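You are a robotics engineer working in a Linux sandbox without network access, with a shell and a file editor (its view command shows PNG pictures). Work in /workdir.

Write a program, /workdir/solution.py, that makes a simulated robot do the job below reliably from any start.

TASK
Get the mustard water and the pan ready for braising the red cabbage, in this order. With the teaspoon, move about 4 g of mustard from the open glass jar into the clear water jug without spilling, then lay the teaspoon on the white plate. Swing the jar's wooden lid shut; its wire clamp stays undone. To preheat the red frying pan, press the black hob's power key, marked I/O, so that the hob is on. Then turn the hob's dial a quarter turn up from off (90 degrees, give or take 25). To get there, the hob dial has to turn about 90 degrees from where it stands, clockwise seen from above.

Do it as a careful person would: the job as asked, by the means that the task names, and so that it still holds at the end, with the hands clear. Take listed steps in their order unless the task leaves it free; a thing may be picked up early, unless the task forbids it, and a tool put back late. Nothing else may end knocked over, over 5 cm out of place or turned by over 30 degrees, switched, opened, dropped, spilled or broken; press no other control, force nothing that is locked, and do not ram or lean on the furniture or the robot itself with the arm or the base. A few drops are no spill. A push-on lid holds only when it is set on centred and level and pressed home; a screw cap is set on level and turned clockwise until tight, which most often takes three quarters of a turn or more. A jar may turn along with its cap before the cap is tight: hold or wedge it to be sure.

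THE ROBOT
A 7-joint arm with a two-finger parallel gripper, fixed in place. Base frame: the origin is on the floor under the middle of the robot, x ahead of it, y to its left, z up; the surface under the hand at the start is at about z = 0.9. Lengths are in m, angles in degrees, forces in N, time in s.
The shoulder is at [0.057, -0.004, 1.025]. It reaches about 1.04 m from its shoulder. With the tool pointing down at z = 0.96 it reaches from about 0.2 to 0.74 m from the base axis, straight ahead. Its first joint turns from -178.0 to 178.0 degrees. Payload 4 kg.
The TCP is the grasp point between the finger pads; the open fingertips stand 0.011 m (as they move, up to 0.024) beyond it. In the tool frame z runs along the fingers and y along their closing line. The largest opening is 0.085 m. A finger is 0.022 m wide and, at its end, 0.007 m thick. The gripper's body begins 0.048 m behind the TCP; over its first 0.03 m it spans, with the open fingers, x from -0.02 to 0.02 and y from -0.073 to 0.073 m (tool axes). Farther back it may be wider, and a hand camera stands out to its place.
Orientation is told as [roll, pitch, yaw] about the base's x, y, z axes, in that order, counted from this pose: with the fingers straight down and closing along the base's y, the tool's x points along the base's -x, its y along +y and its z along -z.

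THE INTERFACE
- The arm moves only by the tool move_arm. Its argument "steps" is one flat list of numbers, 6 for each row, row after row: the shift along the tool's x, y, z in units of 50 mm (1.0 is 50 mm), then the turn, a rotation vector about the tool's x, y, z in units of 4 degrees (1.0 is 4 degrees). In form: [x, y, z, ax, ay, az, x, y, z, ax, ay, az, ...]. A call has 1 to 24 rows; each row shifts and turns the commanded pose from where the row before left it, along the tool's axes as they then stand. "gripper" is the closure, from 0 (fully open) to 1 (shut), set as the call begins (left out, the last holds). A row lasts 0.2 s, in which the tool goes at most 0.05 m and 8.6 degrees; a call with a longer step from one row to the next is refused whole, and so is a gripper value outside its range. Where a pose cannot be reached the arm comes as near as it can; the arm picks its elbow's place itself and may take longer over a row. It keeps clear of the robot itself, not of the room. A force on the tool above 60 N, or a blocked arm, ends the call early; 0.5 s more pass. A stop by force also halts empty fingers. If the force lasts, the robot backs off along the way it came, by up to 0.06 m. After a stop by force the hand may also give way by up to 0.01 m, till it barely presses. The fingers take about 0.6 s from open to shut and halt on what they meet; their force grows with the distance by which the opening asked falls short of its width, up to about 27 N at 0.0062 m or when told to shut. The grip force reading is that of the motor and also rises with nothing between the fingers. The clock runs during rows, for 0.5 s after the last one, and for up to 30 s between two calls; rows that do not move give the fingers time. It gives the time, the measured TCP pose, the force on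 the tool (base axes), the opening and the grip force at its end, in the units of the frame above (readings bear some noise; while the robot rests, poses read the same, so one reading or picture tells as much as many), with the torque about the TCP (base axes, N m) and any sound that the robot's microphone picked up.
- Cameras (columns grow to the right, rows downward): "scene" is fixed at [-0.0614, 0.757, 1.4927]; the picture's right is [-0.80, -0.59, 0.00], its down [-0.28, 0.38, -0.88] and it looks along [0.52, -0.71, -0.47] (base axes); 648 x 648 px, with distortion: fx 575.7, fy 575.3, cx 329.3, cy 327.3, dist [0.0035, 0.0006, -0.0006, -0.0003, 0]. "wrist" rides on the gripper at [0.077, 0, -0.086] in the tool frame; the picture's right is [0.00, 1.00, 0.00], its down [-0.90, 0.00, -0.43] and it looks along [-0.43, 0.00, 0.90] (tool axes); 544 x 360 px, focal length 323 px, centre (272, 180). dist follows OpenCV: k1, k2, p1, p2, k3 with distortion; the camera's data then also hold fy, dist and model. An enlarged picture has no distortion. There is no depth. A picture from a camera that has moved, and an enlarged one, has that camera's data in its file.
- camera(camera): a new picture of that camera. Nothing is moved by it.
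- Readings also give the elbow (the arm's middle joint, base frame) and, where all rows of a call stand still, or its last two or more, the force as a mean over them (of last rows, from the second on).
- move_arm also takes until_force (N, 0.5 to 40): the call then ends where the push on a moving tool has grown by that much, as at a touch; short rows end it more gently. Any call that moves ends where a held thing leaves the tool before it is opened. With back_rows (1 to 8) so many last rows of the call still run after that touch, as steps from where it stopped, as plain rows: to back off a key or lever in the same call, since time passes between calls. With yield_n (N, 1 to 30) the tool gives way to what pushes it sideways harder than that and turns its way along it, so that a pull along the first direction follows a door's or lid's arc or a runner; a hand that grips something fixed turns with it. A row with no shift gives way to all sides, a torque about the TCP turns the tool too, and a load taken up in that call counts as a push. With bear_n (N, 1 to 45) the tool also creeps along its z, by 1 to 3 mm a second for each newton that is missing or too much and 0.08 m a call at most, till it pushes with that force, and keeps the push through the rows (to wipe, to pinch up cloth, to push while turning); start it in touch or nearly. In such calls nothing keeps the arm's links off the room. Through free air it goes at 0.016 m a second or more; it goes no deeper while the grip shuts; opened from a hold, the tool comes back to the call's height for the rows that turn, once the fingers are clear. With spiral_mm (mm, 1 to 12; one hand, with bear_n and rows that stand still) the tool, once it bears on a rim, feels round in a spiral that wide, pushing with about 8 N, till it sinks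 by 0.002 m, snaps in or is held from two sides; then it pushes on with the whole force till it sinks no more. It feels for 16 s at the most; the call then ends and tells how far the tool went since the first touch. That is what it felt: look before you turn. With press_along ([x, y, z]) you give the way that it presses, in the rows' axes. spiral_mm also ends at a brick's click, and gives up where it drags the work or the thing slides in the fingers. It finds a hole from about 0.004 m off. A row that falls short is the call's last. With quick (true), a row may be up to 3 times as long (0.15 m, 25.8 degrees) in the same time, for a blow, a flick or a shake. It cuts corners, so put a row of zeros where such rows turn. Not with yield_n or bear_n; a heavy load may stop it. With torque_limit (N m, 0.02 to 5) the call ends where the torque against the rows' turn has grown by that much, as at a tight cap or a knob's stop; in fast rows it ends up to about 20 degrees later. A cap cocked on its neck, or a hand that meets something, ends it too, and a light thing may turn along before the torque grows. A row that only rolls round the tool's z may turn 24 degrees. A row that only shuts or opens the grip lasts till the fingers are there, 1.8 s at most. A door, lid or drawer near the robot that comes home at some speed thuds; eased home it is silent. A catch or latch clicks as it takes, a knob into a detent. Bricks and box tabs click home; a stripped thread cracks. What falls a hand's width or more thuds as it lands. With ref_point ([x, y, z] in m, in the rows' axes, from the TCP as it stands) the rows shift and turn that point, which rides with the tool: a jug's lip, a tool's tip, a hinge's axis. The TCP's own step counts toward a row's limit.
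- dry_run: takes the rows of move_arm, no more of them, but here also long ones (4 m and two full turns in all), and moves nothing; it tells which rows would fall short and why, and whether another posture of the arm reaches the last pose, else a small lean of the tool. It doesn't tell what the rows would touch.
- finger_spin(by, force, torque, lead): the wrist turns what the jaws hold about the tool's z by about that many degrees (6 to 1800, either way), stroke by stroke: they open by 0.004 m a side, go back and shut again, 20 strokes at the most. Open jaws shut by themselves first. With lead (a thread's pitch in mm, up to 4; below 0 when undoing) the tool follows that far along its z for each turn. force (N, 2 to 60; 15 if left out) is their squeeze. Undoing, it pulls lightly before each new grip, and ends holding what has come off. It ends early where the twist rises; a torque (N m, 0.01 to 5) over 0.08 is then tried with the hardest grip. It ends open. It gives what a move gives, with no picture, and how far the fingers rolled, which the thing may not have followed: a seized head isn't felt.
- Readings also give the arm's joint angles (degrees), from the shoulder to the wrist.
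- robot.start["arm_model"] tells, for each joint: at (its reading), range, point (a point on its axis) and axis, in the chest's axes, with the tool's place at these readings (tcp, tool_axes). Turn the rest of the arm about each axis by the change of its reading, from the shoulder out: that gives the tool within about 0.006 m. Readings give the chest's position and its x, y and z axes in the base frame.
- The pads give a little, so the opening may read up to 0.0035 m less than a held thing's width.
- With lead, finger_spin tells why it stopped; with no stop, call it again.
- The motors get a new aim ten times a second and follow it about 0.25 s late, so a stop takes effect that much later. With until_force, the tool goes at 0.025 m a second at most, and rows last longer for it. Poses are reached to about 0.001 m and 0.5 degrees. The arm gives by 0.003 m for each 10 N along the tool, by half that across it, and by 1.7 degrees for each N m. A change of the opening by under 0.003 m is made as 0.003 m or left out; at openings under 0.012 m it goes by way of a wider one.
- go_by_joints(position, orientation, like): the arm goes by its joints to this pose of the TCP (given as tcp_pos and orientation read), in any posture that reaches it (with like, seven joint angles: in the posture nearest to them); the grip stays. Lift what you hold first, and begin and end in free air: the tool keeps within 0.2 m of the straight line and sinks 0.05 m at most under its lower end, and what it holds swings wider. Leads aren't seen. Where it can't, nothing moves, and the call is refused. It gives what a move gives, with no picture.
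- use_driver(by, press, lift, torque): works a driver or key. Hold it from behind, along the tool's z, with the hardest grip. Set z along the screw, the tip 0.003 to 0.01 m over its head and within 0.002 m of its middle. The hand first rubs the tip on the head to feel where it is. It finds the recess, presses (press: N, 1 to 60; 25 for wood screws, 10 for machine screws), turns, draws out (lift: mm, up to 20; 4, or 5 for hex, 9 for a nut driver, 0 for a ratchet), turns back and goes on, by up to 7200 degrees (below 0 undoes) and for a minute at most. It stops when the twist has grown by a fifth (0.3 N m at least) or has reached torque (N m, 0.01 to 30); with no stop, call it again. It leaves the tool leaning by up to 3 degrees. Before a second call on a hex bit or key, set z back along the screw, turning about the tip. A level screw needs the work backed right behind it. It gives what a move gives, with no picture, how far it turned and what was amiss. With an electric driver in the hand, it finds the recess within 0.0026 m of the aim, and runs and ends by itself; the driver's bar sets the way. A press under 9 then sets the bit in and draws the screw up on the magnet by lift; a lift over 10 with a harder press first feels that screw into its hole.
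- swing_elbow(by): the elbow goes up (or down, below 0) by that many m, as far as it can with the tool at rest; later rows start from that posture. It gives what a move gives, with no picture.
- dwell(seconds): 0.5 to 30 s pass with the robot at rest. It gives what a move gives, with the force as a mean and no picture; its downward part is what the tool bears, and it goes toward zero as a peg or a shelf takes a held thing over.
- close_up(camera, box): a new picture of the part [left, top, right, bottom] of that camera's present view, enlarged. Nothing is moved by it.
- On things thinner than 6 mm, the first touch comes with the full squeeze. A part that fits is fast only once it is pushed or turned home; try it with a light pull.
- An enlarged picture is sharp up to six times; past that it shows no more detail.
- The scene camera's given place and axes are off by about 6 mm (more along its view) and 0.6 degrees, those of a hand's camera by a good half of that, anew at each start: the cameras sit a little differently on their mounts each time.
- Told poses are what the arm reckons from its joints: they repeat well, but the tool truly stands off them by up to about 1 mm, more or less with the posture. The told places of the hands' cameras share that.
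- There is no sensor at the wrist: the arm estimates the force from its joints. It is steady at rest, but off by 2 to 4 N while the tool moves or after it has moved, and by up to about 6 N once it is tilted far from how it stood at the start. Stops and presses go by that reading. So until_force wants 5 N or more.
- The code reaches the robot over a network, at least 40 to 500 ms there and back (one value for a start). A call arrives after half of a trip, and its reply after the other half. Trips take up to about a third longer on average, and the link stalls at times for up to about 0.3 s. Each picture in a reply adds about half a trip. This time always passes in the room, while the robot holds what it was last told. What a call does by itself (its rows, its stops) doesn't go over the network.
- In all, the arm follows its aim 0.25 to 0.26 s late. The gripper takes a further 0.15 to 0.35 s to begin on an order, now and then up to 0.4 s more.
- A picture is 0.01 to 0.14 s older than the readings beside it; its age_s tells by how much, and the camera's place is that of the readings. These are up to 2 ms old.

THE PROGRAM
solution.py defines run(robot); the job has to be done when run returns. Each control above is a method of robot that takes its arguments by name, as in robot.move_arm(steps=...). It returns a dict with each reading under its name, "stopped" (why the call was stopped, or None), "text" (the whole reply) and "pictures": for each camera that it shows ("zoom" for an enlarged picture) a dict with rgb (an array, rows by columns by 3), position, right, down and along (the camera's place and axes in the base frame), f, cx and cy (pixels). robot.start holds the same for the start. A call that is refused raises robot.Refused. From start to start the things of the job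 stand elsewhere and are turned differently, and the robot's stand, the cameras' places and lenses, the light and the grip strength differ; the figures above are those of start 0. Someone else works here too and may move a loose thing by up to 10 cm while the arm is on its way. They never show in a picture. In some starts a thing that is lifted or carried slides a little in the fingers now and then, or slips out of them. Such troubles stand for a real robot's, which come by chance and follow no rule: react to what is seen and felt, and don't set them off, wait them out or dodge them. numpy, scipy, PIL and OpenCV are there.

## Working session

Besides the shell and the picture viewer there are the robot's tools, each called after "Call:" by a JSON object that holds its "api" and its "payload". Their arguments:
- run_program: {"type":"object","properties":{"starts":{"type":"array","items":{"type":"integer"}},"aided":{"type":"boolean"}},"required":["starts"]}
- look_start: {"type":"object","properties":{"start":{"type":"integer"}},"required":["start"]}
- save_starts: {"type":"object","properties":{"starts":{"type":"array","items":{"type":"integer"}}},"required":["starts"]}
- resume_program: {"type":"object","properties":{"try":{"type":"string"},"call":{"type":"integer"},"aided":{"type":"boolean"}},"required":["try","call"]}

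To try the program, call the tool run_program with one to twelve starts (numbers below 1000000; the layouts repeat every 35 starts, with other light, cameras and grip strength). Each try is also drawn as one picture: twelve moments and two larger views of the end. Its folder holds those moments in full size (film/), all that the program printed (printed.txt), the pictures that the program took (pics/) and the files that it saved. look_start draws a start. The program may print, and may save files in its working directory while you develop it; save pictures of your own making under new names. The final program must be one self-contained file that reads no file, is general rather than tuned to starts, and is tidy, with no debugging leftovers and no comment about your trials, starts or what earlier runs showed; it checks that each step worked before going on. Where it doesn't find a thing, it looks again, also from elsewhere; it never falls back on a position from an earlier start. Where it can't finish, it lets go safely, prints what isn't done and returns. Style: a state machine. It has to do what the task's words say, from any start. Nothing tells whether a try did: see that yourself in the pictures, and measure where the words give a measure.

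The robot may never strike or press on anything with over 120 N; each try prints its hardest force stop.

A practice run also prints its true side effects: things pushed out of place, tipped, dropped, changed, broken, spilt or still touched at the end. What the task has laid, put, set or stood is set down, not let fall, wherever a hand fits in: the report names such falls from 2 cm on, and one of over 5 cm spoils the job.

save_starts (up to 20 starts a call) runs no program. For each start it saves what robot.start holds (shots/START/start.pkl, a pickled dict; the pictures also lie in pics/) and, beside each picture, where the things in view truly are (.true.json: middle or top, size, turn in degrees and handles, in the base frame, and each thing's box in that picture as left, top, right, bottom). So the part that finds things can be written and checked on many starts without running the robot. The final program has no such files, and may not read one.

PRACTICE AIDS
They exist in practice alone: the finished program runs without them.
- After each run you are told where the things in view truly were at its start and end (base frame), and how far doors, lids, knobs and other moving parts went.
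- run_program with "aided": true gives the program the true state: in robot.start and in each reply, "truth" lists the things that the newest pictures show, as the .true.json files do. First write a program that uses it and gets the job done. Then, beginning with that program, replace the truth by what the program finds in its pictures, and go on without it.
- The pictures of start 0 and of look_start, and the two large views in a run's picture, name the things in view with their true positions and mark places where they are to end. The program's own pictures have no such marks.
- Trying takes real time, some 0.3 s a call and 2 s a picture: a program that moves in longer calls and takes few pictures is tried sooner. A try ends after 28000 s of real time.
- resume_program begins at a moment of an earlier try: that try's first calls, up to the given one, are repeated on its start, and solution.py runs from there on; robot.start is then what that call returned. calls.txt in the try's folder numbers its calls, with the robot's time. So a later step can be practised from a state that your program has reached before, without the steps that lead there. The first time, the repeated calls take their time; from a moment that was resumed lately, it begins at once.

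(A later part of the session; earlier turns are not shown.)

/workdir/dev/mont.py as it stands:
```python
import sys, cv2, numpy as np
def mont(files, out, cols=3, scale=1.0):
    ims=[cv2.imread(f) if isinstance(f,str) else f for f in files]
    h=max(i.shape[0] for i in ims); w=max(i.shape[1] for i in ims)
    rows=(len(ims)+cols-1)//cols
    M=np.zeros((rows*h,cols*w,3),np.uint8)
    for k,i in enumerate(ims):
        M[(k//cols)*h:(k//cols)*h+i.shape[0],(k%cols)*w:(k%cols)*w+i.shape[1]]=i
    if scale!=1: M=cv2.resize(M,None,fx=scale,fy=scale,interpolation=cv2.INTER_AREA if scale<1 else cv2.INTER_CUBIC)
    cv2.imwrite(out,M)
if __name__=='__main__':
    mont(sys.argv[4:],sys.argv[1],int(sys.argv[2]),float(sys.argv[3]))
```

```bash
cd /workdir && wc -l src/* dev/a1.py dev/vl.py && cat src/base.py
```

```text
  304 src/base.py
  449 src/vision.py
  183 dev/a1.py
   50 dev/vl.py
  986 total
"""Mustard into the water jug, teaspoon onto the plate, jar lid shut, hob on, dial a quarter turn up.

A state machine (class Job) drives the arm. Every thing is found with the wrist camera and is looked at again right
before it is touched. Lengths are in metres and angles in degrees, in the base frame, unless a comment says otherwise.
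"""
from collections import Counter, namedtuple

import cv2
import numpy as np
from scipy import ndimage
from scipy.spatial.transform import Rotation

MM = 0.001
COUNTER = 0.9


class Trouble(Exception):
    """A step did not go as it should."""


# ---------------------------------------------------------------------------------------------------------- geometry

def vec(*values):
    return np.array(values, float)


UP = vec(0, 0, 1)
ORIGIN = vec(0, 0, 0)


def turn(axis, angle):
    return Rotation.from_euler(axis, angle, degrees=True).as_matrix()


def heading(angle):
    return vec(np.cos(np.radians(angle)), np.sin(np.radians(angle)), 0)


def angle_of(direction):
    return np.degrees(np.arctan2(direction[1], direction[0]))


def wrap(angle):
    return (angle + 180) % 360 - 180


def angle_between(R0, R1):
    return np.degrees(Rotation.from_matrix(R0.T @ R1).magnitude())


def at_height(point, z):
    return vec(point[0], point[1], z)


def apart(a, b):
    """Distance between two points, seen from above."""
    return np.hypot(a[0] - b[0], a[1] - b[1])


class Pose(namedtuple('Pose', 'p R')):
    """A place and the axes (as columns) of a frame."""

    def __matmul__(self, other):
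        return Pose(self.p + self.R @ other.p, self.R @ other.R)

    def inverse(self):
        return Pose(-self.R.T @ self.p, self.R.T)

    def apply(self, points):
        return points @ self.R.T + self.p

    def shifted(self, by):
        return Pose(self.p + by, self.R)

    @property
    def yaw(self):
        """Where the frame's x axis points, seen from above."""
        return angle_of(self.R[:, 0])


def lying(point, yaw, pitch=0):
    """An upright frame whose x axis points to yaw and dips by pitch."""
    return Pose(np.asarray(point, float), turn('z', yaw) @ turn('y', pitch))


def hand(part, point, yaw, lean):
    """The tool pose that has part (tool frame) at point, the fingers leaning toward yaw and the camera above them."""
    R = turn('z', yaw) @ turn('y', -lean) @ turn('x', 180)
    return Pose(point - R @ part, R)


# ----------------------------------------------------------------------------------------------------------- the arm

SHOULDER = vec(0.06, 0, 1.025)
UPPER_ARM, FOREARM, WRIST_TO_TCP = 0.421, 0.314, 0.31
STRETCH = 0.72                                   # the farthest that the wrist is sent from the shoulder
MAST = (vec(-0.05, 0.17, 1.6), 0.05)             # top and radius of the mast on the robot's stand
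JOINT_ROOM = vec(25, 15, 25, 12, 25, 12, 25)     # so far from its ends a joint is at ease
TOOL_DOWN = np.diag([-1.0, 1.0, -1.0])
FINGERTIP = vec(0, 0, 0.024)                     # tool frame, fingers nearly shut
LOWER_CORNER = vec(-0.011, 0, 0.024)
LENS = vec(0.077, 0, -0.086)
LENS_TILT = 25.5
TRAVEL_HEIGHT = 1.11                             # here the fingertips pass over all that stands within reach

# Balls (tool frame; radius) that cover the fingers, the gripper, the camera and the last link.
TOOL_BALLS = [((0, 0, 0.01), 0.03), ((0, 0, -0.05), 0.06), ((0, 0, -0.1), 0.06), ((0.077, 0, -0.086), 0.045),
              ((0, 0, -0.15), 0.048), ((0, 0, -0.2), 0.048), ((0, 0, -0.25), 0.048), ((0, 0, -0.31), 0.055)]


def bearing(point):
    return angle_of(point - SHOULDER)


def posture(tool):
    """Joint angles that give a tool pose with the elbow up."""
    span = tool.p - WRIST_TO_TCP * tool.R[:, 2] - SHOULDER
    bend = np.arccos(np.clip((span @ span - UPPER_ARM ** 2 - FOREARM ** 2) / (2 * UPPER_ARM * FOREARM), -1, 1))
    droop = np.arctan2(FOREARM * np.sin(bend), UPPER_ARM + FOREARM * np.cos(bend))
    bend, lift = np.degrees(bend), np.degrees(np.arctan2(np.hypot(*span[:2]), span[2]) - droop)
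    forearm = lying(ORIGIN, angle_of(span), lift + bend).R
    a, b, c = Rotation.from_matrix(forearm.T @ tool.R @ turn('z', 180)).as_euler('ZYZ', degrees=True)
    return vec(angle_of(span), lift, 0, bend, -a, b, -c)


def overhead(tool, z):
    """The pose raised to at least z, and drawn in toward the robot as far as the arm's reach asks for."""
    tool = Pose(at_height(tool.p, max(z, tool.p[2])), tool.R)
    span = tool.p - WRIST_TO_TCP * tool.R[:, 2] - SHOULDER
    excess = np.hypot(*span[:2]) - np.sqrt(max(STRETCH ** 2 - span[2] ** 2, 0))
    return tool.shifted(-max(excess, 0) * heading(angle_of(span)))


class Chain:
    """The arm's joints and links, to foresee where a move will take them."""

    def __init__(self, start):
        model = start['arm_model']
        chest = Pose(np.array(start['chest position']), np.array(start['chest axes']).T)
        self.zero = np.array(model['at'])
        self.low, self.high = np.array(model['range']).T
        self.points = chest.apply(np.array(model['point']))
        self.axes = np.array(model['axis']) @ chest.R.T
        self.tool = chest @ Pose(np.array(model['tcp']), np.array(model['tool_axes']).T)

    def place(self, joints):
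        """The tool's pose, and a point and the direction of each joint's axis."""
        turns = Rotation.from_rotvec(self.axes * (joints - self.zero)[:, None], degrees=True).as_matrix()
        link, points, axes = Pose(ORIGIN, np.eye(3)), [], []
        for point, axis, R in zip(self.points, self.axes, turns):
            points.append(link.apply(point))
            axes.append(link.R @ axis)
            link = link @ Pose(point - R @ point, R)
        return link @ self.tool, np.array(points), np.array(axes)

    def track(self, joints, poses):
        """The joint angles at each pose, when the joints always move as little as they can."""
        postures = []
        for pose in poses:
            for _ in range(2):
                tool, points, axes = self.place(joints)
                miss = np.r_[pose.p - tool.p, Rotation.from_matrix(pose.R @ tool.R.T).as_rotvec()]
                J = np.r_[np.cross(axes, tool.p - points).T, axes.T]
                joints = joints + np.degrees(J.T @ np.linalg.solve(J @ J.T + 1e-5 * np.eye(6), miss))
            postures.append(joints)
        return postures

    def ease(self, joints, obstacles=()):
        """Room to the joints' ends and to obstacles (top, radius): 1 is ample, below 0 there is none."""
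        tool, points, _ = self.place(joints)
        margins = [(np.minimum(joints - self.low, self.high - joints) / JOINT_ROOM).min() - 0.3, (joints[3] - 18) / 20]
        links = np.vstack([np.linspace(points[1], points[3], 6), np.linspace(points[3], points[5], 6)])
        centres = np.vstack([tool.apply(np.array([ball for ball, _ in TOOL_BALLS])), links])
        radii = np.r_[[radius for _, radius in TOOL_BALLS], np.full(len(links), 0.05)]
        margins.append((links[:, 2].min() - COUNTER - 0.09) / 0.03)
        for top, radius in [MAST, *obstacles]:
            aside = np.maximum(np.linalg.norm(centres[:, :2] - top[:2], axis=1) - radius, 0)
            margins.append((np.hypot(aside, np.maximum(centres[:, 2] - top[2], 0)) - radii).min() / 0.03)
        return min(1.0, *margins)


def divide(length, step):
    return int(np.ceil(abs(length) / step))


def straight(start, end, step, spin, pivot=ORIGIN):
    """Poses, one to a row, that take the point pivot (tool frame) along a straight line."""
    a, b = start.apply(pivot), end.apply(pivot)
    twist = Rotation.from_matrix(start.R.T @ end.R).as_rotvec()
    rows = max(1, divide(np.linalg.norm(b - a) + np.linalg.norm(twist) * np.linalg.norm(pivot), step),
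               divide(np.degrees(np.linalg.norm(twist)), spin))
    shares = np.arange(1, rows + 1) / rows
    axes = [start.R @ Rotation.from_rotvec(twist * share).as_matrix() for share in shares]
    return [Pose(a + (b - a) * share - R @ pivot, R) for share, R in zip(shares, axes)]


def around(start, end, step, spin, pivot, roll):
    """Poses that swing the point pivot around the first joint; roll is the last joint's angle at the start."""
    def polar(pose, near):
        point = pose.apply(pivot)
        yaw = angle_of(pose.R[:, 1]) + 90
        offset = near + wrap(yaw - bearing(point) - near)
        return vec(apart(point, SHOULDER), bearing(point), point[2], offset), turn('z', -yaw) @ pose.R

    (a, lean_a), (b, lean_b) = polar(start, roll), polar(end, 0)
    twist = Rotation.from_matrix(lean_a.T @ lean_b).as_rotvec()

    def pose_at(share):
        radius, swing, z, offset = a + (b - a) * share
        R = turn('z', swing + offset) @ lean_a @ Rotation.from_rotvec(twist * share).as_matrix()
        return Pose(at_height(SHOULDER + radius * heading(swing), z) - R @ pivot, R)

    probes = [pose_at(share) for share in np.linspace(0, 1, 11)]
    rows = max(max(divide(10 * np.linalg.norm(u.p - v.p), step), divide(10 * angle_between(u.R, v.R), spin), 1)
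               for u, v in zip(probes, probes[1:]))
    return [pose_at(row / rows) for row in range(1, rows + 1)]


class Arm:
    """The robot's moves, told as poses in the base frame."""

    ROWS = 24

    def __init__(self, robot):
        self.robot = robot
        self.chain = Chain(robot.start)
        self.note(robot.start)

    def note(self, reply):
        R = Rotation.from_euler('xyz', reply['orientation'], degrees=True).as_matrix() @ TOOL_DOWN
        self.pose = Pose(np.array(reply['tcp_pos'], float), R)
        self.width, self.joints = reply['width'], np.array(reply['joint angles'])
        self.stopped, self.text = reply['stopped'], reply['text']

    def steps(self, poses):
        moves = [a.inverse() @ b for a, b in zip([self.pose, *poses], poses)]
        rows = [np.r_[move.p / 0.05, Rotation.from_matrix(move.R).as_rotvec(degrees=True) / 4] for move in moves]
        return np.concatenate(rows).tolist()

    def is_at(self, pose, within, degrees):
        return np.linalg.norm(self.pose.p - pose.p) < within and angle_between(self.pose.R, pose.R) < degrees

    def follow(self, poses, **options):
        """Run through the poses, 0.2 s each."""
        for first in range(0, len(poses), self.ROWS):
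            part = poses[first:first + self.ROWS]
            self.note(self.robot.move_arm(steps=self.steps(part), **options))
            if self.stopped or not self.is_at(part[-1], 8 * MM, 1.8):
                raise Trouble('the arm did not get there: %s' % (self.stopped or 'it fell short'))

    def move(self, pose, step=0.035, spin=6.5, pivot=ORIGIN, **options):
        self.follow(straight(self.pose, pose, step, spin, pivot) + [pose], **options)

    def settle(self, pose):
        """Take out what is left of the error after a move."""
        if not self.is_at(pose, 0.5 * MM, 0.4):
            self.move(pose)

    def ease(self, pose, obstacles=()):
        return self.chain.ease(posture(pose), obstacles)

    def ease_along(self, poses, joints=None):
        return min(map(self.chain.ease, self.chain.track(self.joints if joints is None else joints, poses)))

    def way_to(self, pose, step=0.04, spin=6.5, pivot=ORIGIN):
        return around(self.pose, pose, step, spin, pivot, self.joints[6])

    def rise(self, z=TRAVEL_HEIGHT, **options):
        if self.pose.p[2] < z - 5 * MM:
            self.move(overhead(self.pose, z), **options)

    def go_by_joints(self, pose):
        orientation = Rotation.from_matrix(pose.R @ TOOL_DOWN).as_euler('xyz', degrees=True)
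        self.note(self.robot.go_by_joints(position=pose.p.tolist(), orientation=orientation.tolist(),
                                          like=posture(pose).tolist()))
        if self.stopped:
            raise Trouble('the arm did not get there: %s' % self.stopped)

    def travel(self, pose, hanging=0.0, pivot=ORIGIN):
        """Go over the things and down to pose; by the joints where the direct way would leave the arm ill placed."""
        height = TRAVEL_HEIGHT + hanging
        self.rise(height)
        above = overhead(pose, height)
        poses = self.way_to(above, pivot=pivot) + straight(above, pose, 0.03, 6)
        postures = self.chain.track(self.joints, poses)
        if min(map(self.chain.ease, postures)) > -0.1 and np.abs(postures[-1] - posture(pose)).max() < 40:
            self.follow(poses + [pose])
            return
        self.rise(height + 0.05)
        self.go_by_joints(overhead(pose, height + 0.05))
        self.move(pose, step=0.03)

    def touch(self, way, force=6):
        """Go slowly along way until the tool meets something; tell whether it did."""
        poses = straight(self.pose, self.pose.shifted(way), max(2.5 * MM, np.linalg.norm(way) / 23), 1)
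        self.note(self.robot.move_arm(steps=self.steps(poses), until_force=force))
        return bool(self.stopped)

    def grip(self, closure, rows=5):
        self.note(self.robot.move_arm(steps=[0.0] * 6 * rows, gripper=closure))

    def wait(self, seconds):
        self.note(self.robot.dwell(seconds=seconds))
```

```bash
cd /workdir && cat src/vision.py
```

```text
# ---------------------------------------------------------------------------------------------------------- pictures

SIGHT = turn('y', -LENS_TILT) @ UP
MOUNT = Pose(LENS, turn('y', -LENS_TILT) @ turn('z', 90))       # the wrist camera's nominal pose in the tool frame
FOCAL, PICTURE = 323.4, vec(544, 360)

# Edges of the right finger when it is open (tool frame, mm), each with its darker side on its left.
FINGER_EDGES = [((11, 43.95, -23), (11, 43.95, 8)), ((11, 49.1, 0), (11, 49.1, -24)),
                ((11, 48.1, -26.4), (11, 45, -26.4)), ((-11, 42.6, 7), (-11, 42.6, -13)),
                ((8, 42.6, 11), (-7, 42.6, 11))]


def search(score, spread, rounds=12, tries=240):
    """The offsets that score best, by rounds of random tries that close in on the best among them."""
    rng = np.random.default_rng(0)
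    mean, root = np.zeros(len(spread)), np.diag(spread)
    for _ in range(rounds):
        trials = mean + rng.standard_normal((tries, len(spread))) @ root
        best = trials[np.argsort(score(trials))[-tries // 10:]] - mean
        root = np.linalg.cholesky(best.T @ best / len(best) + 1e-10 * np.eye(len(spread))).T
        mean = mean + best.mean(axis=0)
    return mean


def offset_pose(offset):
    """A shift (mm) and a rotation vector (degrees) as a pose."""
    return Pose(offset[:3] * MM, Rotation.from_rotvec(offset[3:], degrees=True).as_matrix())


def displaced(points, offsets):
    """The points once for each of the offsets."""
    turns = Rotation.from_rotvec(offsets[:, 3:], degrees=True).as_matrix()
    moved = points.reshape(-1, 3) @ turns.transpose(0, 2, 1) + offsets[:, None, :3] * MM
    return moved.reshape(-1, *points.shape)


def refine(score, pose, spread, leash=0.0):
    """The pose near the given one that scores best; score takes a function that places points once for each try."""
    spread = np.array(spread, float)
    axes = np.eye(6)[spread > 0]

    def rate(trials):
        offsets = trials * (axes @ spread) @ axes
        return score(lambda points: pose.apply(displaced(points, offsets))) - leash * (trials ** 2).sum(axis=1)

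    best = search(rate, np.ones(len(axes)), rounds=4 + 2 * len(axes))
    return pose @ offset_pose(best * (axes @ spread) @ axes)


def blurred(image, sigma):
    return cv2.GaussianBlur(image, (0, 0), sigma)


def doubled(x, y):
    """A direction with its angle doubled, so that opposite ones count the same."""
    return np.stack([x * x - y * y, 2 * x * y], axis=-1)


def edge_field(rgb):
    """The doubled direction across the edge at each pixel, up to 1 long at clear edges."""
    down, across = np.gradient(blurred(rgb, 1), axis=(0, 1))
    power = (down ** 2 + across ** 2).mean(axis=-1)[..., None] + 1e-9
    return doubled(across, down).mean(axis=2) / power * np.tanh(np.sqrt(power) / 0.04) ** 2


def circle(radius, z=0.0, count=72):
    """Points counterclockwise around the z axis."""
    angles = np.linspace(0, 2 * np.pi, count, endpoint=False)
    return np.c_[radius * np.cos(angles), radius * np.sin(angles), np.full(count, z)]


class View:
    """A picture, the pose of the camera that took it, and which of its pixels are hidden."""

    def __init__(self, rgb, eye, focal, centre):
        self.rgb, self.eye, self.focal, self.centre = rgb.astype(np.float32), eye, focal, centre - 0.5
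        self.hidden = np.zeros(rgb.shape[:2], np.uint8)

    def pixels(self, points):
        seen = (points - self.eye.p) @ self.eye.R
        return seen[..., :2] / np.maximum(seen[..., 2:], 1e-3) * self.focal + self.centre

    def hide(self, points):
        hull = cv2.convexHull(np.clip(self.pixels(points), -3000, 3000).astype(np.int32))
        cv2.fillConvexPoly(self.hidden, hull, 1)

    def masked(self, image):
        image = image.astype(np.float32)
        image[self.hidden > 0] = np.nan
        return image

    @staticmethod
    def read(image, pixels):
        """The image's values at the pixels; not a number outside of it."""
        grid = pixels.reshape(len(pixels), -1, 2).astype(np.float32)
        values = cv2.remap(image, grid, None, cv2.INTER_LINEAR, borderValue=(np.nan,) * 4)
        return values.reshape(pixels.shape[:-1] + image.shape[2:])

    def trace(self, lines):
        """The pixels of lines of points, and at each the direction to the line's right."""
        pixels = self.pixels(lines)
        along = np.gradient(pixels, axis=-2)
        return pixels, along[..., ::-1] * vec(-1, 1) / (np.linalg.norm(along, axis=-1, keepdims=True) + 1e-9)

    def step(self, image, lines, gap):
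        """By how much the image's values grow across lines of points, from their left to their right."""
        pixels, right = self.trace(lines)
        return np.nan_to_num(self.read(image, pixels + gap * right) - self.read(image, pixels - gap * right))


def total(values):
    """One mean for each try."""
    return np.nan_to_num(values).reshape(len(values), -1).mean(axis=1)


def calibrate(pictures):
    """The camera's true pose in the tool frame, from the open fingers in pictures of differing backgrounds."""
    lightest = np.sort([picture.mean(axis=2) for picture in pictures], axis=0)[-2]
    view = View(lightest, MOUNT, FOCAL, PICTURE / 2)
    right = np.array([np.linspace(a, b, 24) for a, b in FINGER_EDGES]) * MM
    edges = np.concatenate([right, right[:, ::-1] * vec(1, -1, 1)])
    tool = Pose(ORIGIN, np.eye(3))
    for blur, spread in (5, (4, 4, 6, 0, 0, 0)), (2, (1, 1, 2, 0, 0, 0)), (1, (0.3,) * 6):
        image = blurred(view.rgb, blur)
        tool = refine(lambda place: total(view.step(image, place(edges), blur)), tool, spread)
    return tool.inverse() @ MOUNT


def box(x, y, z):
    return np.array([(a, b, c) for a in x for b in y for c in z])


def wrist_view(picture, tool, width, mount, tint):
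    """The view that a picture gives, in the counter's own colour and without the fingers."""
    view = View(picture['rgb'] / tint, tool @ mount, picture['f'], vec(picture['cx'], picture['cy']))
    y, z = width / 2 / MM, 25 - 13 * (width / 0.085) ** 2
    finger = box((-12, 12), (y - 1, y + 14), (z - 45, z))
    link = np.vstack([box((-15, 15), (y, y + 22), (z - 38, z - 60)), box((-20, 20), (y, 72), (-45, -55))])
    for part in finger, link:
        for side in 1, -1:
            view.hide(tool.apply(part * vec(1, side, 1) * MM))
    return view


def counter_tint(pictures):
    """The counter's colour, as the pictures show it."""
    colours = np.concatenate([picture[::4, ::4].reshape(-1, 3) for picture in pictures]).astype(float)
    pale = (colours.min(axis=1) > 0.7 * colours.max(axis=1)) & (colours.min(axis=1) > 70)
    return np.median(colours[pale], axis=0)


class Plan:
    """What some views show of a level plane, cell by cell; rows run along x and columns along y."""

    def __init__(self, views, area, z, cell, margin=0.0):
        centre, half = area[0], np.broadcast_to(area[1], 2)
        x, y = [np.arange(-size, size + cell, cell) for size in half + margin]
        self.cell, self.searched = cell, np.outer(np.abs(x) <= half[0], np.abs(y) <= half[1])
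        self.points = np.stack(np.broadcast_arrays(centre[0] + x[:, None], centre[1] + y, z), axis=-1)
        self.views, self.z = views, z
        self.rgb = self.layers(lambda rgb: rgb)
        self.grey = self.rgb.mean(axis=-1)

    def layers(self, feature):
        """A feature of each view's picture in each cell; not a number where the view does not show the cell."""
        images = [blurred(feature(view.rgb), 0.35 * self.cell * view.focal / abs(view.eye.p[2] - self.z))
                  for view in self.views]
        return np.array([view.read(view.masked(image), view.pixels(self.points))
                         for view, image in zip(self.views, images)])

    @staticmethod
    def merge(layers):
        """The mean over the views; 0 where none of them shows a cell."""
        return np.nansum(layers, axis=0) / np.maximum(np.isfinite(layers).sum(axis=0), 1)

    @staticmethod
    def weigh(image, weights):
        return cv2.filter2D(image.astype(np.float32), -1, weights.astype(np.float32), borderType=cv2.BORDER_CONSTANT)

    def mean_over(self, image, region):
        return self.weigh(image, region / region.sum())

    def stencil(self, size, yaw=0):
        """Coordinates (mm) of the cells around a thing that is turned by yaw."""
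        steps = np.arange(-divide(size * MM, self.cell), divide(size * MM, self.cell) + 1) * self.cell / MM
        cos, sin, _ = heading(yaw)
        return steps[:, None] * cos + steps * sin, steps * cos - steps[:, None] * sin

    def matcher(self, layers, faint):
        """A function that tells for each cell how well lines that are darker on their left fit there, -1 to 1."""
        slopes = np.gradient(layers, axis=(1, 2))
        fields = [self.merge(slope / (np.hypot(*slopes) + faint)) for slope in slopes] + [np.isfinite(layers).any(0)]

        def match(lines):
            along = np.gradient(lines, axis=-2).reshape(-1, 3)
            along /= np.linalg.norm(along, axis=1, keepdims=True)
            cells = np.round(lines.reshape(-1, 3)[:, :2] / self.cell).astype(int)
            reach = np.abs(cells).max()
            weights = np.zeros((3, 2 * reach + 1, 2 * reach + 1))
            for layer, values in zip(weights, (along[:, 1], -along[:, 0], 1)):
                np.add.at(layer, tuple(cells.T + reach), values / len(cells))
            x, y, shown = map(self.weigh, fields, weights)
            return (x + y) / np.maximum(shown, 0.6)

        return match

    def peak(self, scores):
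        cell = np.unravel_index(np.argmax(np.where(self.searched, scores, -np.inf)), scores.shape)
        return float(scores[cell]), self.points[cell]

    def best_turned(self, scores_at, yaws):
        score, point, yaw = max((self.peak(scores_at(yaw)) + (yaw,) for yaw in yaws), key=lambda found: found[0])
        return score, lying(point, yaw)


def saturation(rgb):
    return 1 - rgb[..., 2] / (rgb[..., :2].max(axis=-1) + 0.02)


def paleness(rgb):
    """1 for the greys of the counter, the plate and the jug; 0 for what is dark or coloured."""
    return np.clip((0.4 - saturation(rgb)) / 0.1, 0, 1) * np.clip((rgb.mean(axis=-1) - 0.3) / 0.1, 0, 1)


# ------------------------------------------------------------------------------------------------------------ things

WORKTOP = (vec(0.47, 0.05), vec(0.33, 0.72))     # middle and half sizes of the area that is searched
BOWL_HEIGHT = 9.6 * MM
JAR_RIM, JUG_RIM, PLATE_TOP, PANEL = COUNTER + 0.113, COUNTER + 0.145, COUNTER + 0.02, COUNTER + 0.052
MUSTARD_LEVEL, WATER_LEVEL = JAR_RIM - 0.008, COUNTER + 0.038

# The teaspoon's edge (mm), from the handle's end to the bowl's tip. Its frame has its origin in the middle of the
# bowl's rim and its x axis toward the tip.
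SPOON_SHAPE = np.array([
    (-116, 2.6, -6.5), (-114.5, 4, -6.6), (-102.5, 4.4, -7.4), (-87.5, 3.7, -6), (-72.5, 3.1, -3.6),
    (-57.5, 2.4, -0.6), (-47.5, 2.2, 1.4), (-32.5, 2, 4.2), (-26.2, 2.4, 2.4), (-23.2, 3.8, 0.8), (-20.8, 7.1, 0.5),
    (-16.4, 10.8, 0.4), (-10.4, 13.4, 0.4), (-2.4, 14.35, 0.4), (3.6, 13.8, 0.4), (9.6, 12.15, 0.4),
    (15.6, 9.35, 0.5), (20, 6.3, 0.8), (22.6, 2.3, 0.9)])


def spoon_outline(shape, count=70):
    """The spoon's two edges, with the spoon on their left."""
    run = np.r_[0, np.cumsum(np.linalg.norm(np.diff(shape, axis=0), axis=1))]
    edge = np.array([np.interp(np.linspace(0, run[-1], count), run, column) for column in shape.T]).T * MM
    return np.array([edge * vec(1, -1, 1), edge[::-1]])


def spot_spoon(views, area):
    """The teaspoon is an island of edges: a full bowl, a handle, and little around them."""
    plan = Plan(views, area, COUNTER + 0.008, 2.5 * MM, 0.14)
    busy = plan.merge(plan.layers(lambda rgb: np.linalg.norm(edge_field(rgb), axis=-1)))
    clutter = np.where(np.isfinite(plan.grey).any(axis=0), busy, 0.2) + plan.merge(1 - paleness(plan.rgb)) / 8
    steel = busy * (1 - plan.merge(np.clip((saturation(plan.rgb) - 0.5) / 0.2, 0, 1)))

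    def scores_at(yaw):
        x, y = plan.stencil(150, yaw)
        bowl, handle = np.hypot(x / 22, y / 14), np.hypot(x - np.clip(x, -113, -25), y)
        outside = (bowl > 1.4) & (handle > 11)
        near = outside & ((bowl < 2.1) | (handle < 22))
        ends = [near & (np.abs(y) < 8) & (side * x > 0) for side in (1, -1)]
        around = sum(share * region / region.sum() for share, region in zip((1, 0.3, 0.3), (near, *ends)))
        left, right = (plan.mean_over(busy, (bowl < 1) & (side * y > 3)) for side in (1, -1))
        return np.cbrt(left * right * plan.mean_over(steel, handle < 5)) - plan.weigh(clutter, around)

    return plan.best_turned(scores_at, range(0, 360, 6))


def spot_plate(views, area):
    plan = Plan(views, area, PLATE_TOP, 3 * MM, 0.11)
    return plan.peak(-plan.matcher(plan.grey, 0.02)(circle(0.099)))


def spot_jug(views, area):
    water, rim = (Plan(views, area, z, 2 * MM, 0.07) for z in (WATER_LEVEL, JUG_RIM - 3 * MM))
    pale = water.mean_over(water.merge(1 - paleness(water.rgb)), np.hypot(*water.stencil(50)) < 50)
    at_water, at_rim = water.matcher(water.grey, 0.01), rim.matcher(rim.grey, 0.01)
    return water.peak((at_water(circle(0.0505)) - at_water(circle(0.045)) + at_rim(circle(0.0603))) / 3 - pale / 2)


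def spot_jar(views, area):
    plan = Plan(views, area, MUSTARD_LEVEL, 2 * MM, 0.04)
    colour = saturation(plan.rgb)
    distance = np.hypot(*plan.stencil(35))
    yellow = plan.merge(np.clip((colour - 0.7) / 0.15, 0, 1))
    return plan.peak(plan.mean_over(yellow, distance < 24) * plan.matcher(-colour, 0.02)(circle(0.028)))


SPOON_EDGES = spoon_outline(SPOON_SHAPE)


def fit_outline(view, lines, pose, spread, blurs, leash=0.0):
    """Fit an outline to the edges in a view, from coarse to fine (blurs in mm); returns how well it fits, and where."""
    scale = view.focal / np.linalg.norm(pose.p - view.eye.p) * MM
    edges = edge_field(view.rgb)
    for blur in blurs:
        gap = max(blur * scale, 0.7)
        field = view.masked(blurred(edges, gap))

        def score(place):
            pixels, right = view.trace(place(lines))
            on, off = (np.nan_to_num(view.read(field, pixels + shift * right)) for shift in (0, 2 * gap + 2))
            return total(((on - off / 2) * doubled(right[..., 0], right[..., 1])).sum(axis=-1))

        pose = refine(score, pose, np.array(spread) * blur / blurs[0], leash)
    return score(lambda points: pose.apply(points[None]))[0], pose


def fit_spoon(view, spoon):
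    """The teaspoon where it lies."""
    return fit_outline(view, SPOON_EDGES, spoon, (3, 3, 0, 0, 0, 2.5), (2, 0.8, 0.3))


def fit_held_spoon(view, tool, hold):
    """The teaspoon's pose in the tool frame; between the pads it may have slid and tipped."""
    pads = vec(hold.inverse().apply(FINGERTIP)[0] - 0.012, 0, -0.003)
    lines = spoon_outline(SPOON_SHAPE[5:], 45) - pads
    fits = [fit_outline(view, lines, tool @ hold @ lying(pads + vec(slide * MM, 0, 0), 0), (2.5, 0.7, 1, 1.5, 2.5, 0.7),
                        (0.7, 0.2), 0.003) for slide in (0, -5, -10, 5)]
    score, pose = max(fits, key=lambda fit: fit[0])
    return score, tool.inverse() @ pose @ lying(-pads, 0)


def hide_spoon(view, spoon):
    for part in SPOON_SHAPE[:10], SPOON_SHAPE[9:]:
        corners = [part * vec(1, side, 1) + vec(ahead, side * 1.5, dz)
                   for side in (1, -1) for ahead in (-1.5, 1.5) for dz in (1, -3)]
        view.hide(spoon.apply(np.vstack(corners) * MM))


def rectangle(x0, x1, y0, y1):
    corners = np.array([(x0, y0, 0), (x1, y0, 0), (x1, y1, 0), (x0, y1, 0), (x0, y0, 0)]) * MM
    return np.array([np.linspace(a, b, 14)[1:-1] for a, b in zip(corners, corners[1:])])


# The hob's panel (mm): its frame has its origin half way from the power key to the dial, and its x axis toward the dial.
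DISPLAY = (-34, 13.75, -11, 11)
PANEL_EDGES = np.concatenate([rectangle(*DISPLAY), rectangle(-64.75, 44.25, 15, 34),
                              rectangle(62.25, 127.25, -32.5, 32.5)])
KEY, DIAL, DIAL_TOP = vec(-0.095, 0, 0.001), vec(0.095, 0, 0), 0.023


def spot_panel(views, area):
    plan = Plan(views, area, PANEL, 3 * MM, 0.14)
    match = plan.matcher(plan.grey, 0.03)
    return plan.best_turned(lambda yaw: match(lying(ORIGIN, yaw).apply(PANEL_EDGES)), range(0, 360, 3))


def fit_steps(view, image, lines, pose, spread, blurs, faint):
    """Fit lines that are darker on their left, from coarse to fine; returns how well they fit, and where."""
    scale = view.focal / np.linalg.norm(pose.p - view.eye.p) * MM
    for blur in blurs:
        gap = max(blur * scale, 1)
        soft = view.masked(blurred(image, 0.7 * gap))

        def score(place):
            return total(np.tanh(view.step(soft, place(lines), gap) / faint))

        pose = refine(score, pose, np.array(spread) * blur / blurs[0])
    seen = np.isfinite(view.read(soft, view.pixels(pose.apply(lines)))).mean()
    return score(lambda points: pose.apply(points[None]))[0] / max(seen, 0.5), pose


def fit_panel(view, panel):
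    return fit_steps(view, np.log(view.rgb.mean(axis=2) + 0.1), PANEL_EDGES, panel, (4, 4, 0, 0, 0, 2), (3, 0.8), 1.0)


def display_lit(view, panel):
    x0, x1, y0, y1 = DISPLAY
    cells = np.stack(np.broadcast_arrays(np.arange(x0, x1)[:, None], np.arange(y0, y1), 0), axis=-1) * MM
    rgb = view.read(view.masked(view.rgb), view.pixels(panel.apply(cells)))
    return np.mean(rgb[..., 0] > 1.3 * rgb[..., 1] + 0.15) > 0.02


def dial_angle(view, panel):
    """How far the dial's white pointer stands clockwise from off; None where it does not show."""
    angles = np.arange(-90, 270, 2)
    rays = np.array([[DIAL + DIAL_TOP * UP + r * MM * heading(90 - angle) for r in range(7, 15)] for angle in angles])
    light = view.read(view.masked(view.rgb.mean(axis=2)), view.pixels(panel.apply(rays)))
    light = ndimage.uniform_filter1d(np.nan_to_num(light).mean(axis=1), 7, mode='wrap')
    return angles[np.argmax(light)] if light.max() > 1.8 * np.median(light) > 0 else None


HINGE = vec(0.0412, 0, -0.012)                   # in the jar's frame: origin in its mouth, x axis toward the hinge
LID_OPEN = 125


def lid_pose(angle):
    """The lid's frame, on the lid's axis and level with the hinge, in the jar's frame."""
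    return lying(HINGE, 0, angle) @ lying(-HINGE * vec(1, 0, 0), 0)


def fit_jar(view, jar):
    """The grey wire ring around the jar's neck stands out from the yellow inside and the cloth outside."""
    colour = saturation(view.rgb)
    _, jar = fit_steps(view, -colour, circle(0.028, -0.008)[None], jar, (3, 3, 0, 0, 0, 0), (2,), 0.4)
    scale = view.focal / np.linalg.norm(jar.p - view.eye.p) * MM
    colour = view.masked(blurred(colour, 0.6 * scale))
    rings = np.array([circle(radius * MM, -0.013) for radius in (28.5, 31, 33.5)])

    def score(place):
        inside, ring, outside = view.read(colour, view.pixels(place(rings))).transpose(1, 0, 2)
        return total(np.tanh((np.minimum(inside, outside) - ring) / 0.2))

    jar = refine(score, jar, (1, 1, 0, 0, 0, 0))
    return score(lambda points: jar.apply(points[None]))[0], jar


def outline_strength(view, lines):
    """How clearly each of some lines of points shows as an edge."""
    pixels, right = view.trace(lines)
    field = np.nan_to_num(view.read(view.masked(blurred(edge_field(view.rgb), 0.8)), pixels))
    return total((field * doubled(right[..., 0], right[..., 1])).sum(axis=-1))


def find_open_lid(view, jar):
    """The jar turned so that the rings of its open lid fit best, and how well they do."""
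    rings = lid_pose(LID_OPEN).apply(np.array([circle(0.024, 0.006), circle(0.026, 0.010), circle(0.021, 0.012)]))
    jars = [lying(jar.p, yaw) for yaw in np.arange(0, 360, 0.5)]
    scores = outline_strength(view, np.array([turned.apply(rings) for turned in jars]))
    return scores.max(), jars[np.argmax(scores)]


def mustard_shows(view, jar):
    """The share of the jar's mouth in which mustard is seen."""
    mouth = jar.p + np.array([circle(radius * MM, -0.008, 24) for radius in (6, 12, 18, 22)])
    return np.mean(view.read(saturation(view.rgb), view.pixels(mouth)) > 0.75)


def fit_shut_lid(view, jar):
    return fit_outline(view, circle(0.032, 0.016)[None], jar, (3, 3, 0, 0, 0, 0), (1.5, 0.5))


def mustard_in_bowl(view, spoon):
    """Grams of mustard in the level teaspoon, from the size of the light heap within the bowl's darker coat."""
    cell = 0.25
    x, y = np.meshgrid(np.arange(-20, 19.5, cell), np.arange(-15, 15, cell), indexing='ij')
    rgb = np.nan_to_num(view.read(view.rgb, view.pixels(spoon.apply(np.stack([x, y, 0 * x + 0.5], axis=-1) * MM))))
    inset = np.interp(x, SPOON_SHAPE[:, 0], SPOON_SHAPE[:, 1]) - np.abs(y)
    core, fringe = (np.abs(x - 10) < 4) & (np.abs(y) < 4), (x < -5) & (inset > 1) & (inset < 2.5)
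    red = blurred(rgb[..., 0], 1)
    heap, coat = np.median(red[core]), np.median(red[fringe])
    if np.median(saturation(rgb)[core]) < 0.8 or heap < 1.12 * coat:
        return 0.0
    patches, _ = ndimage.label(ndimage.binary_opening((red > (heap + coat) / 2) & (inset > 1), iterations=6))
    biggest = np.bincount(patches[patches > 0], minlength=1).max()
    return biggest * cell ** 2 * GRAMS_PER_AREA
GRAMS_PER_AREA=1
```

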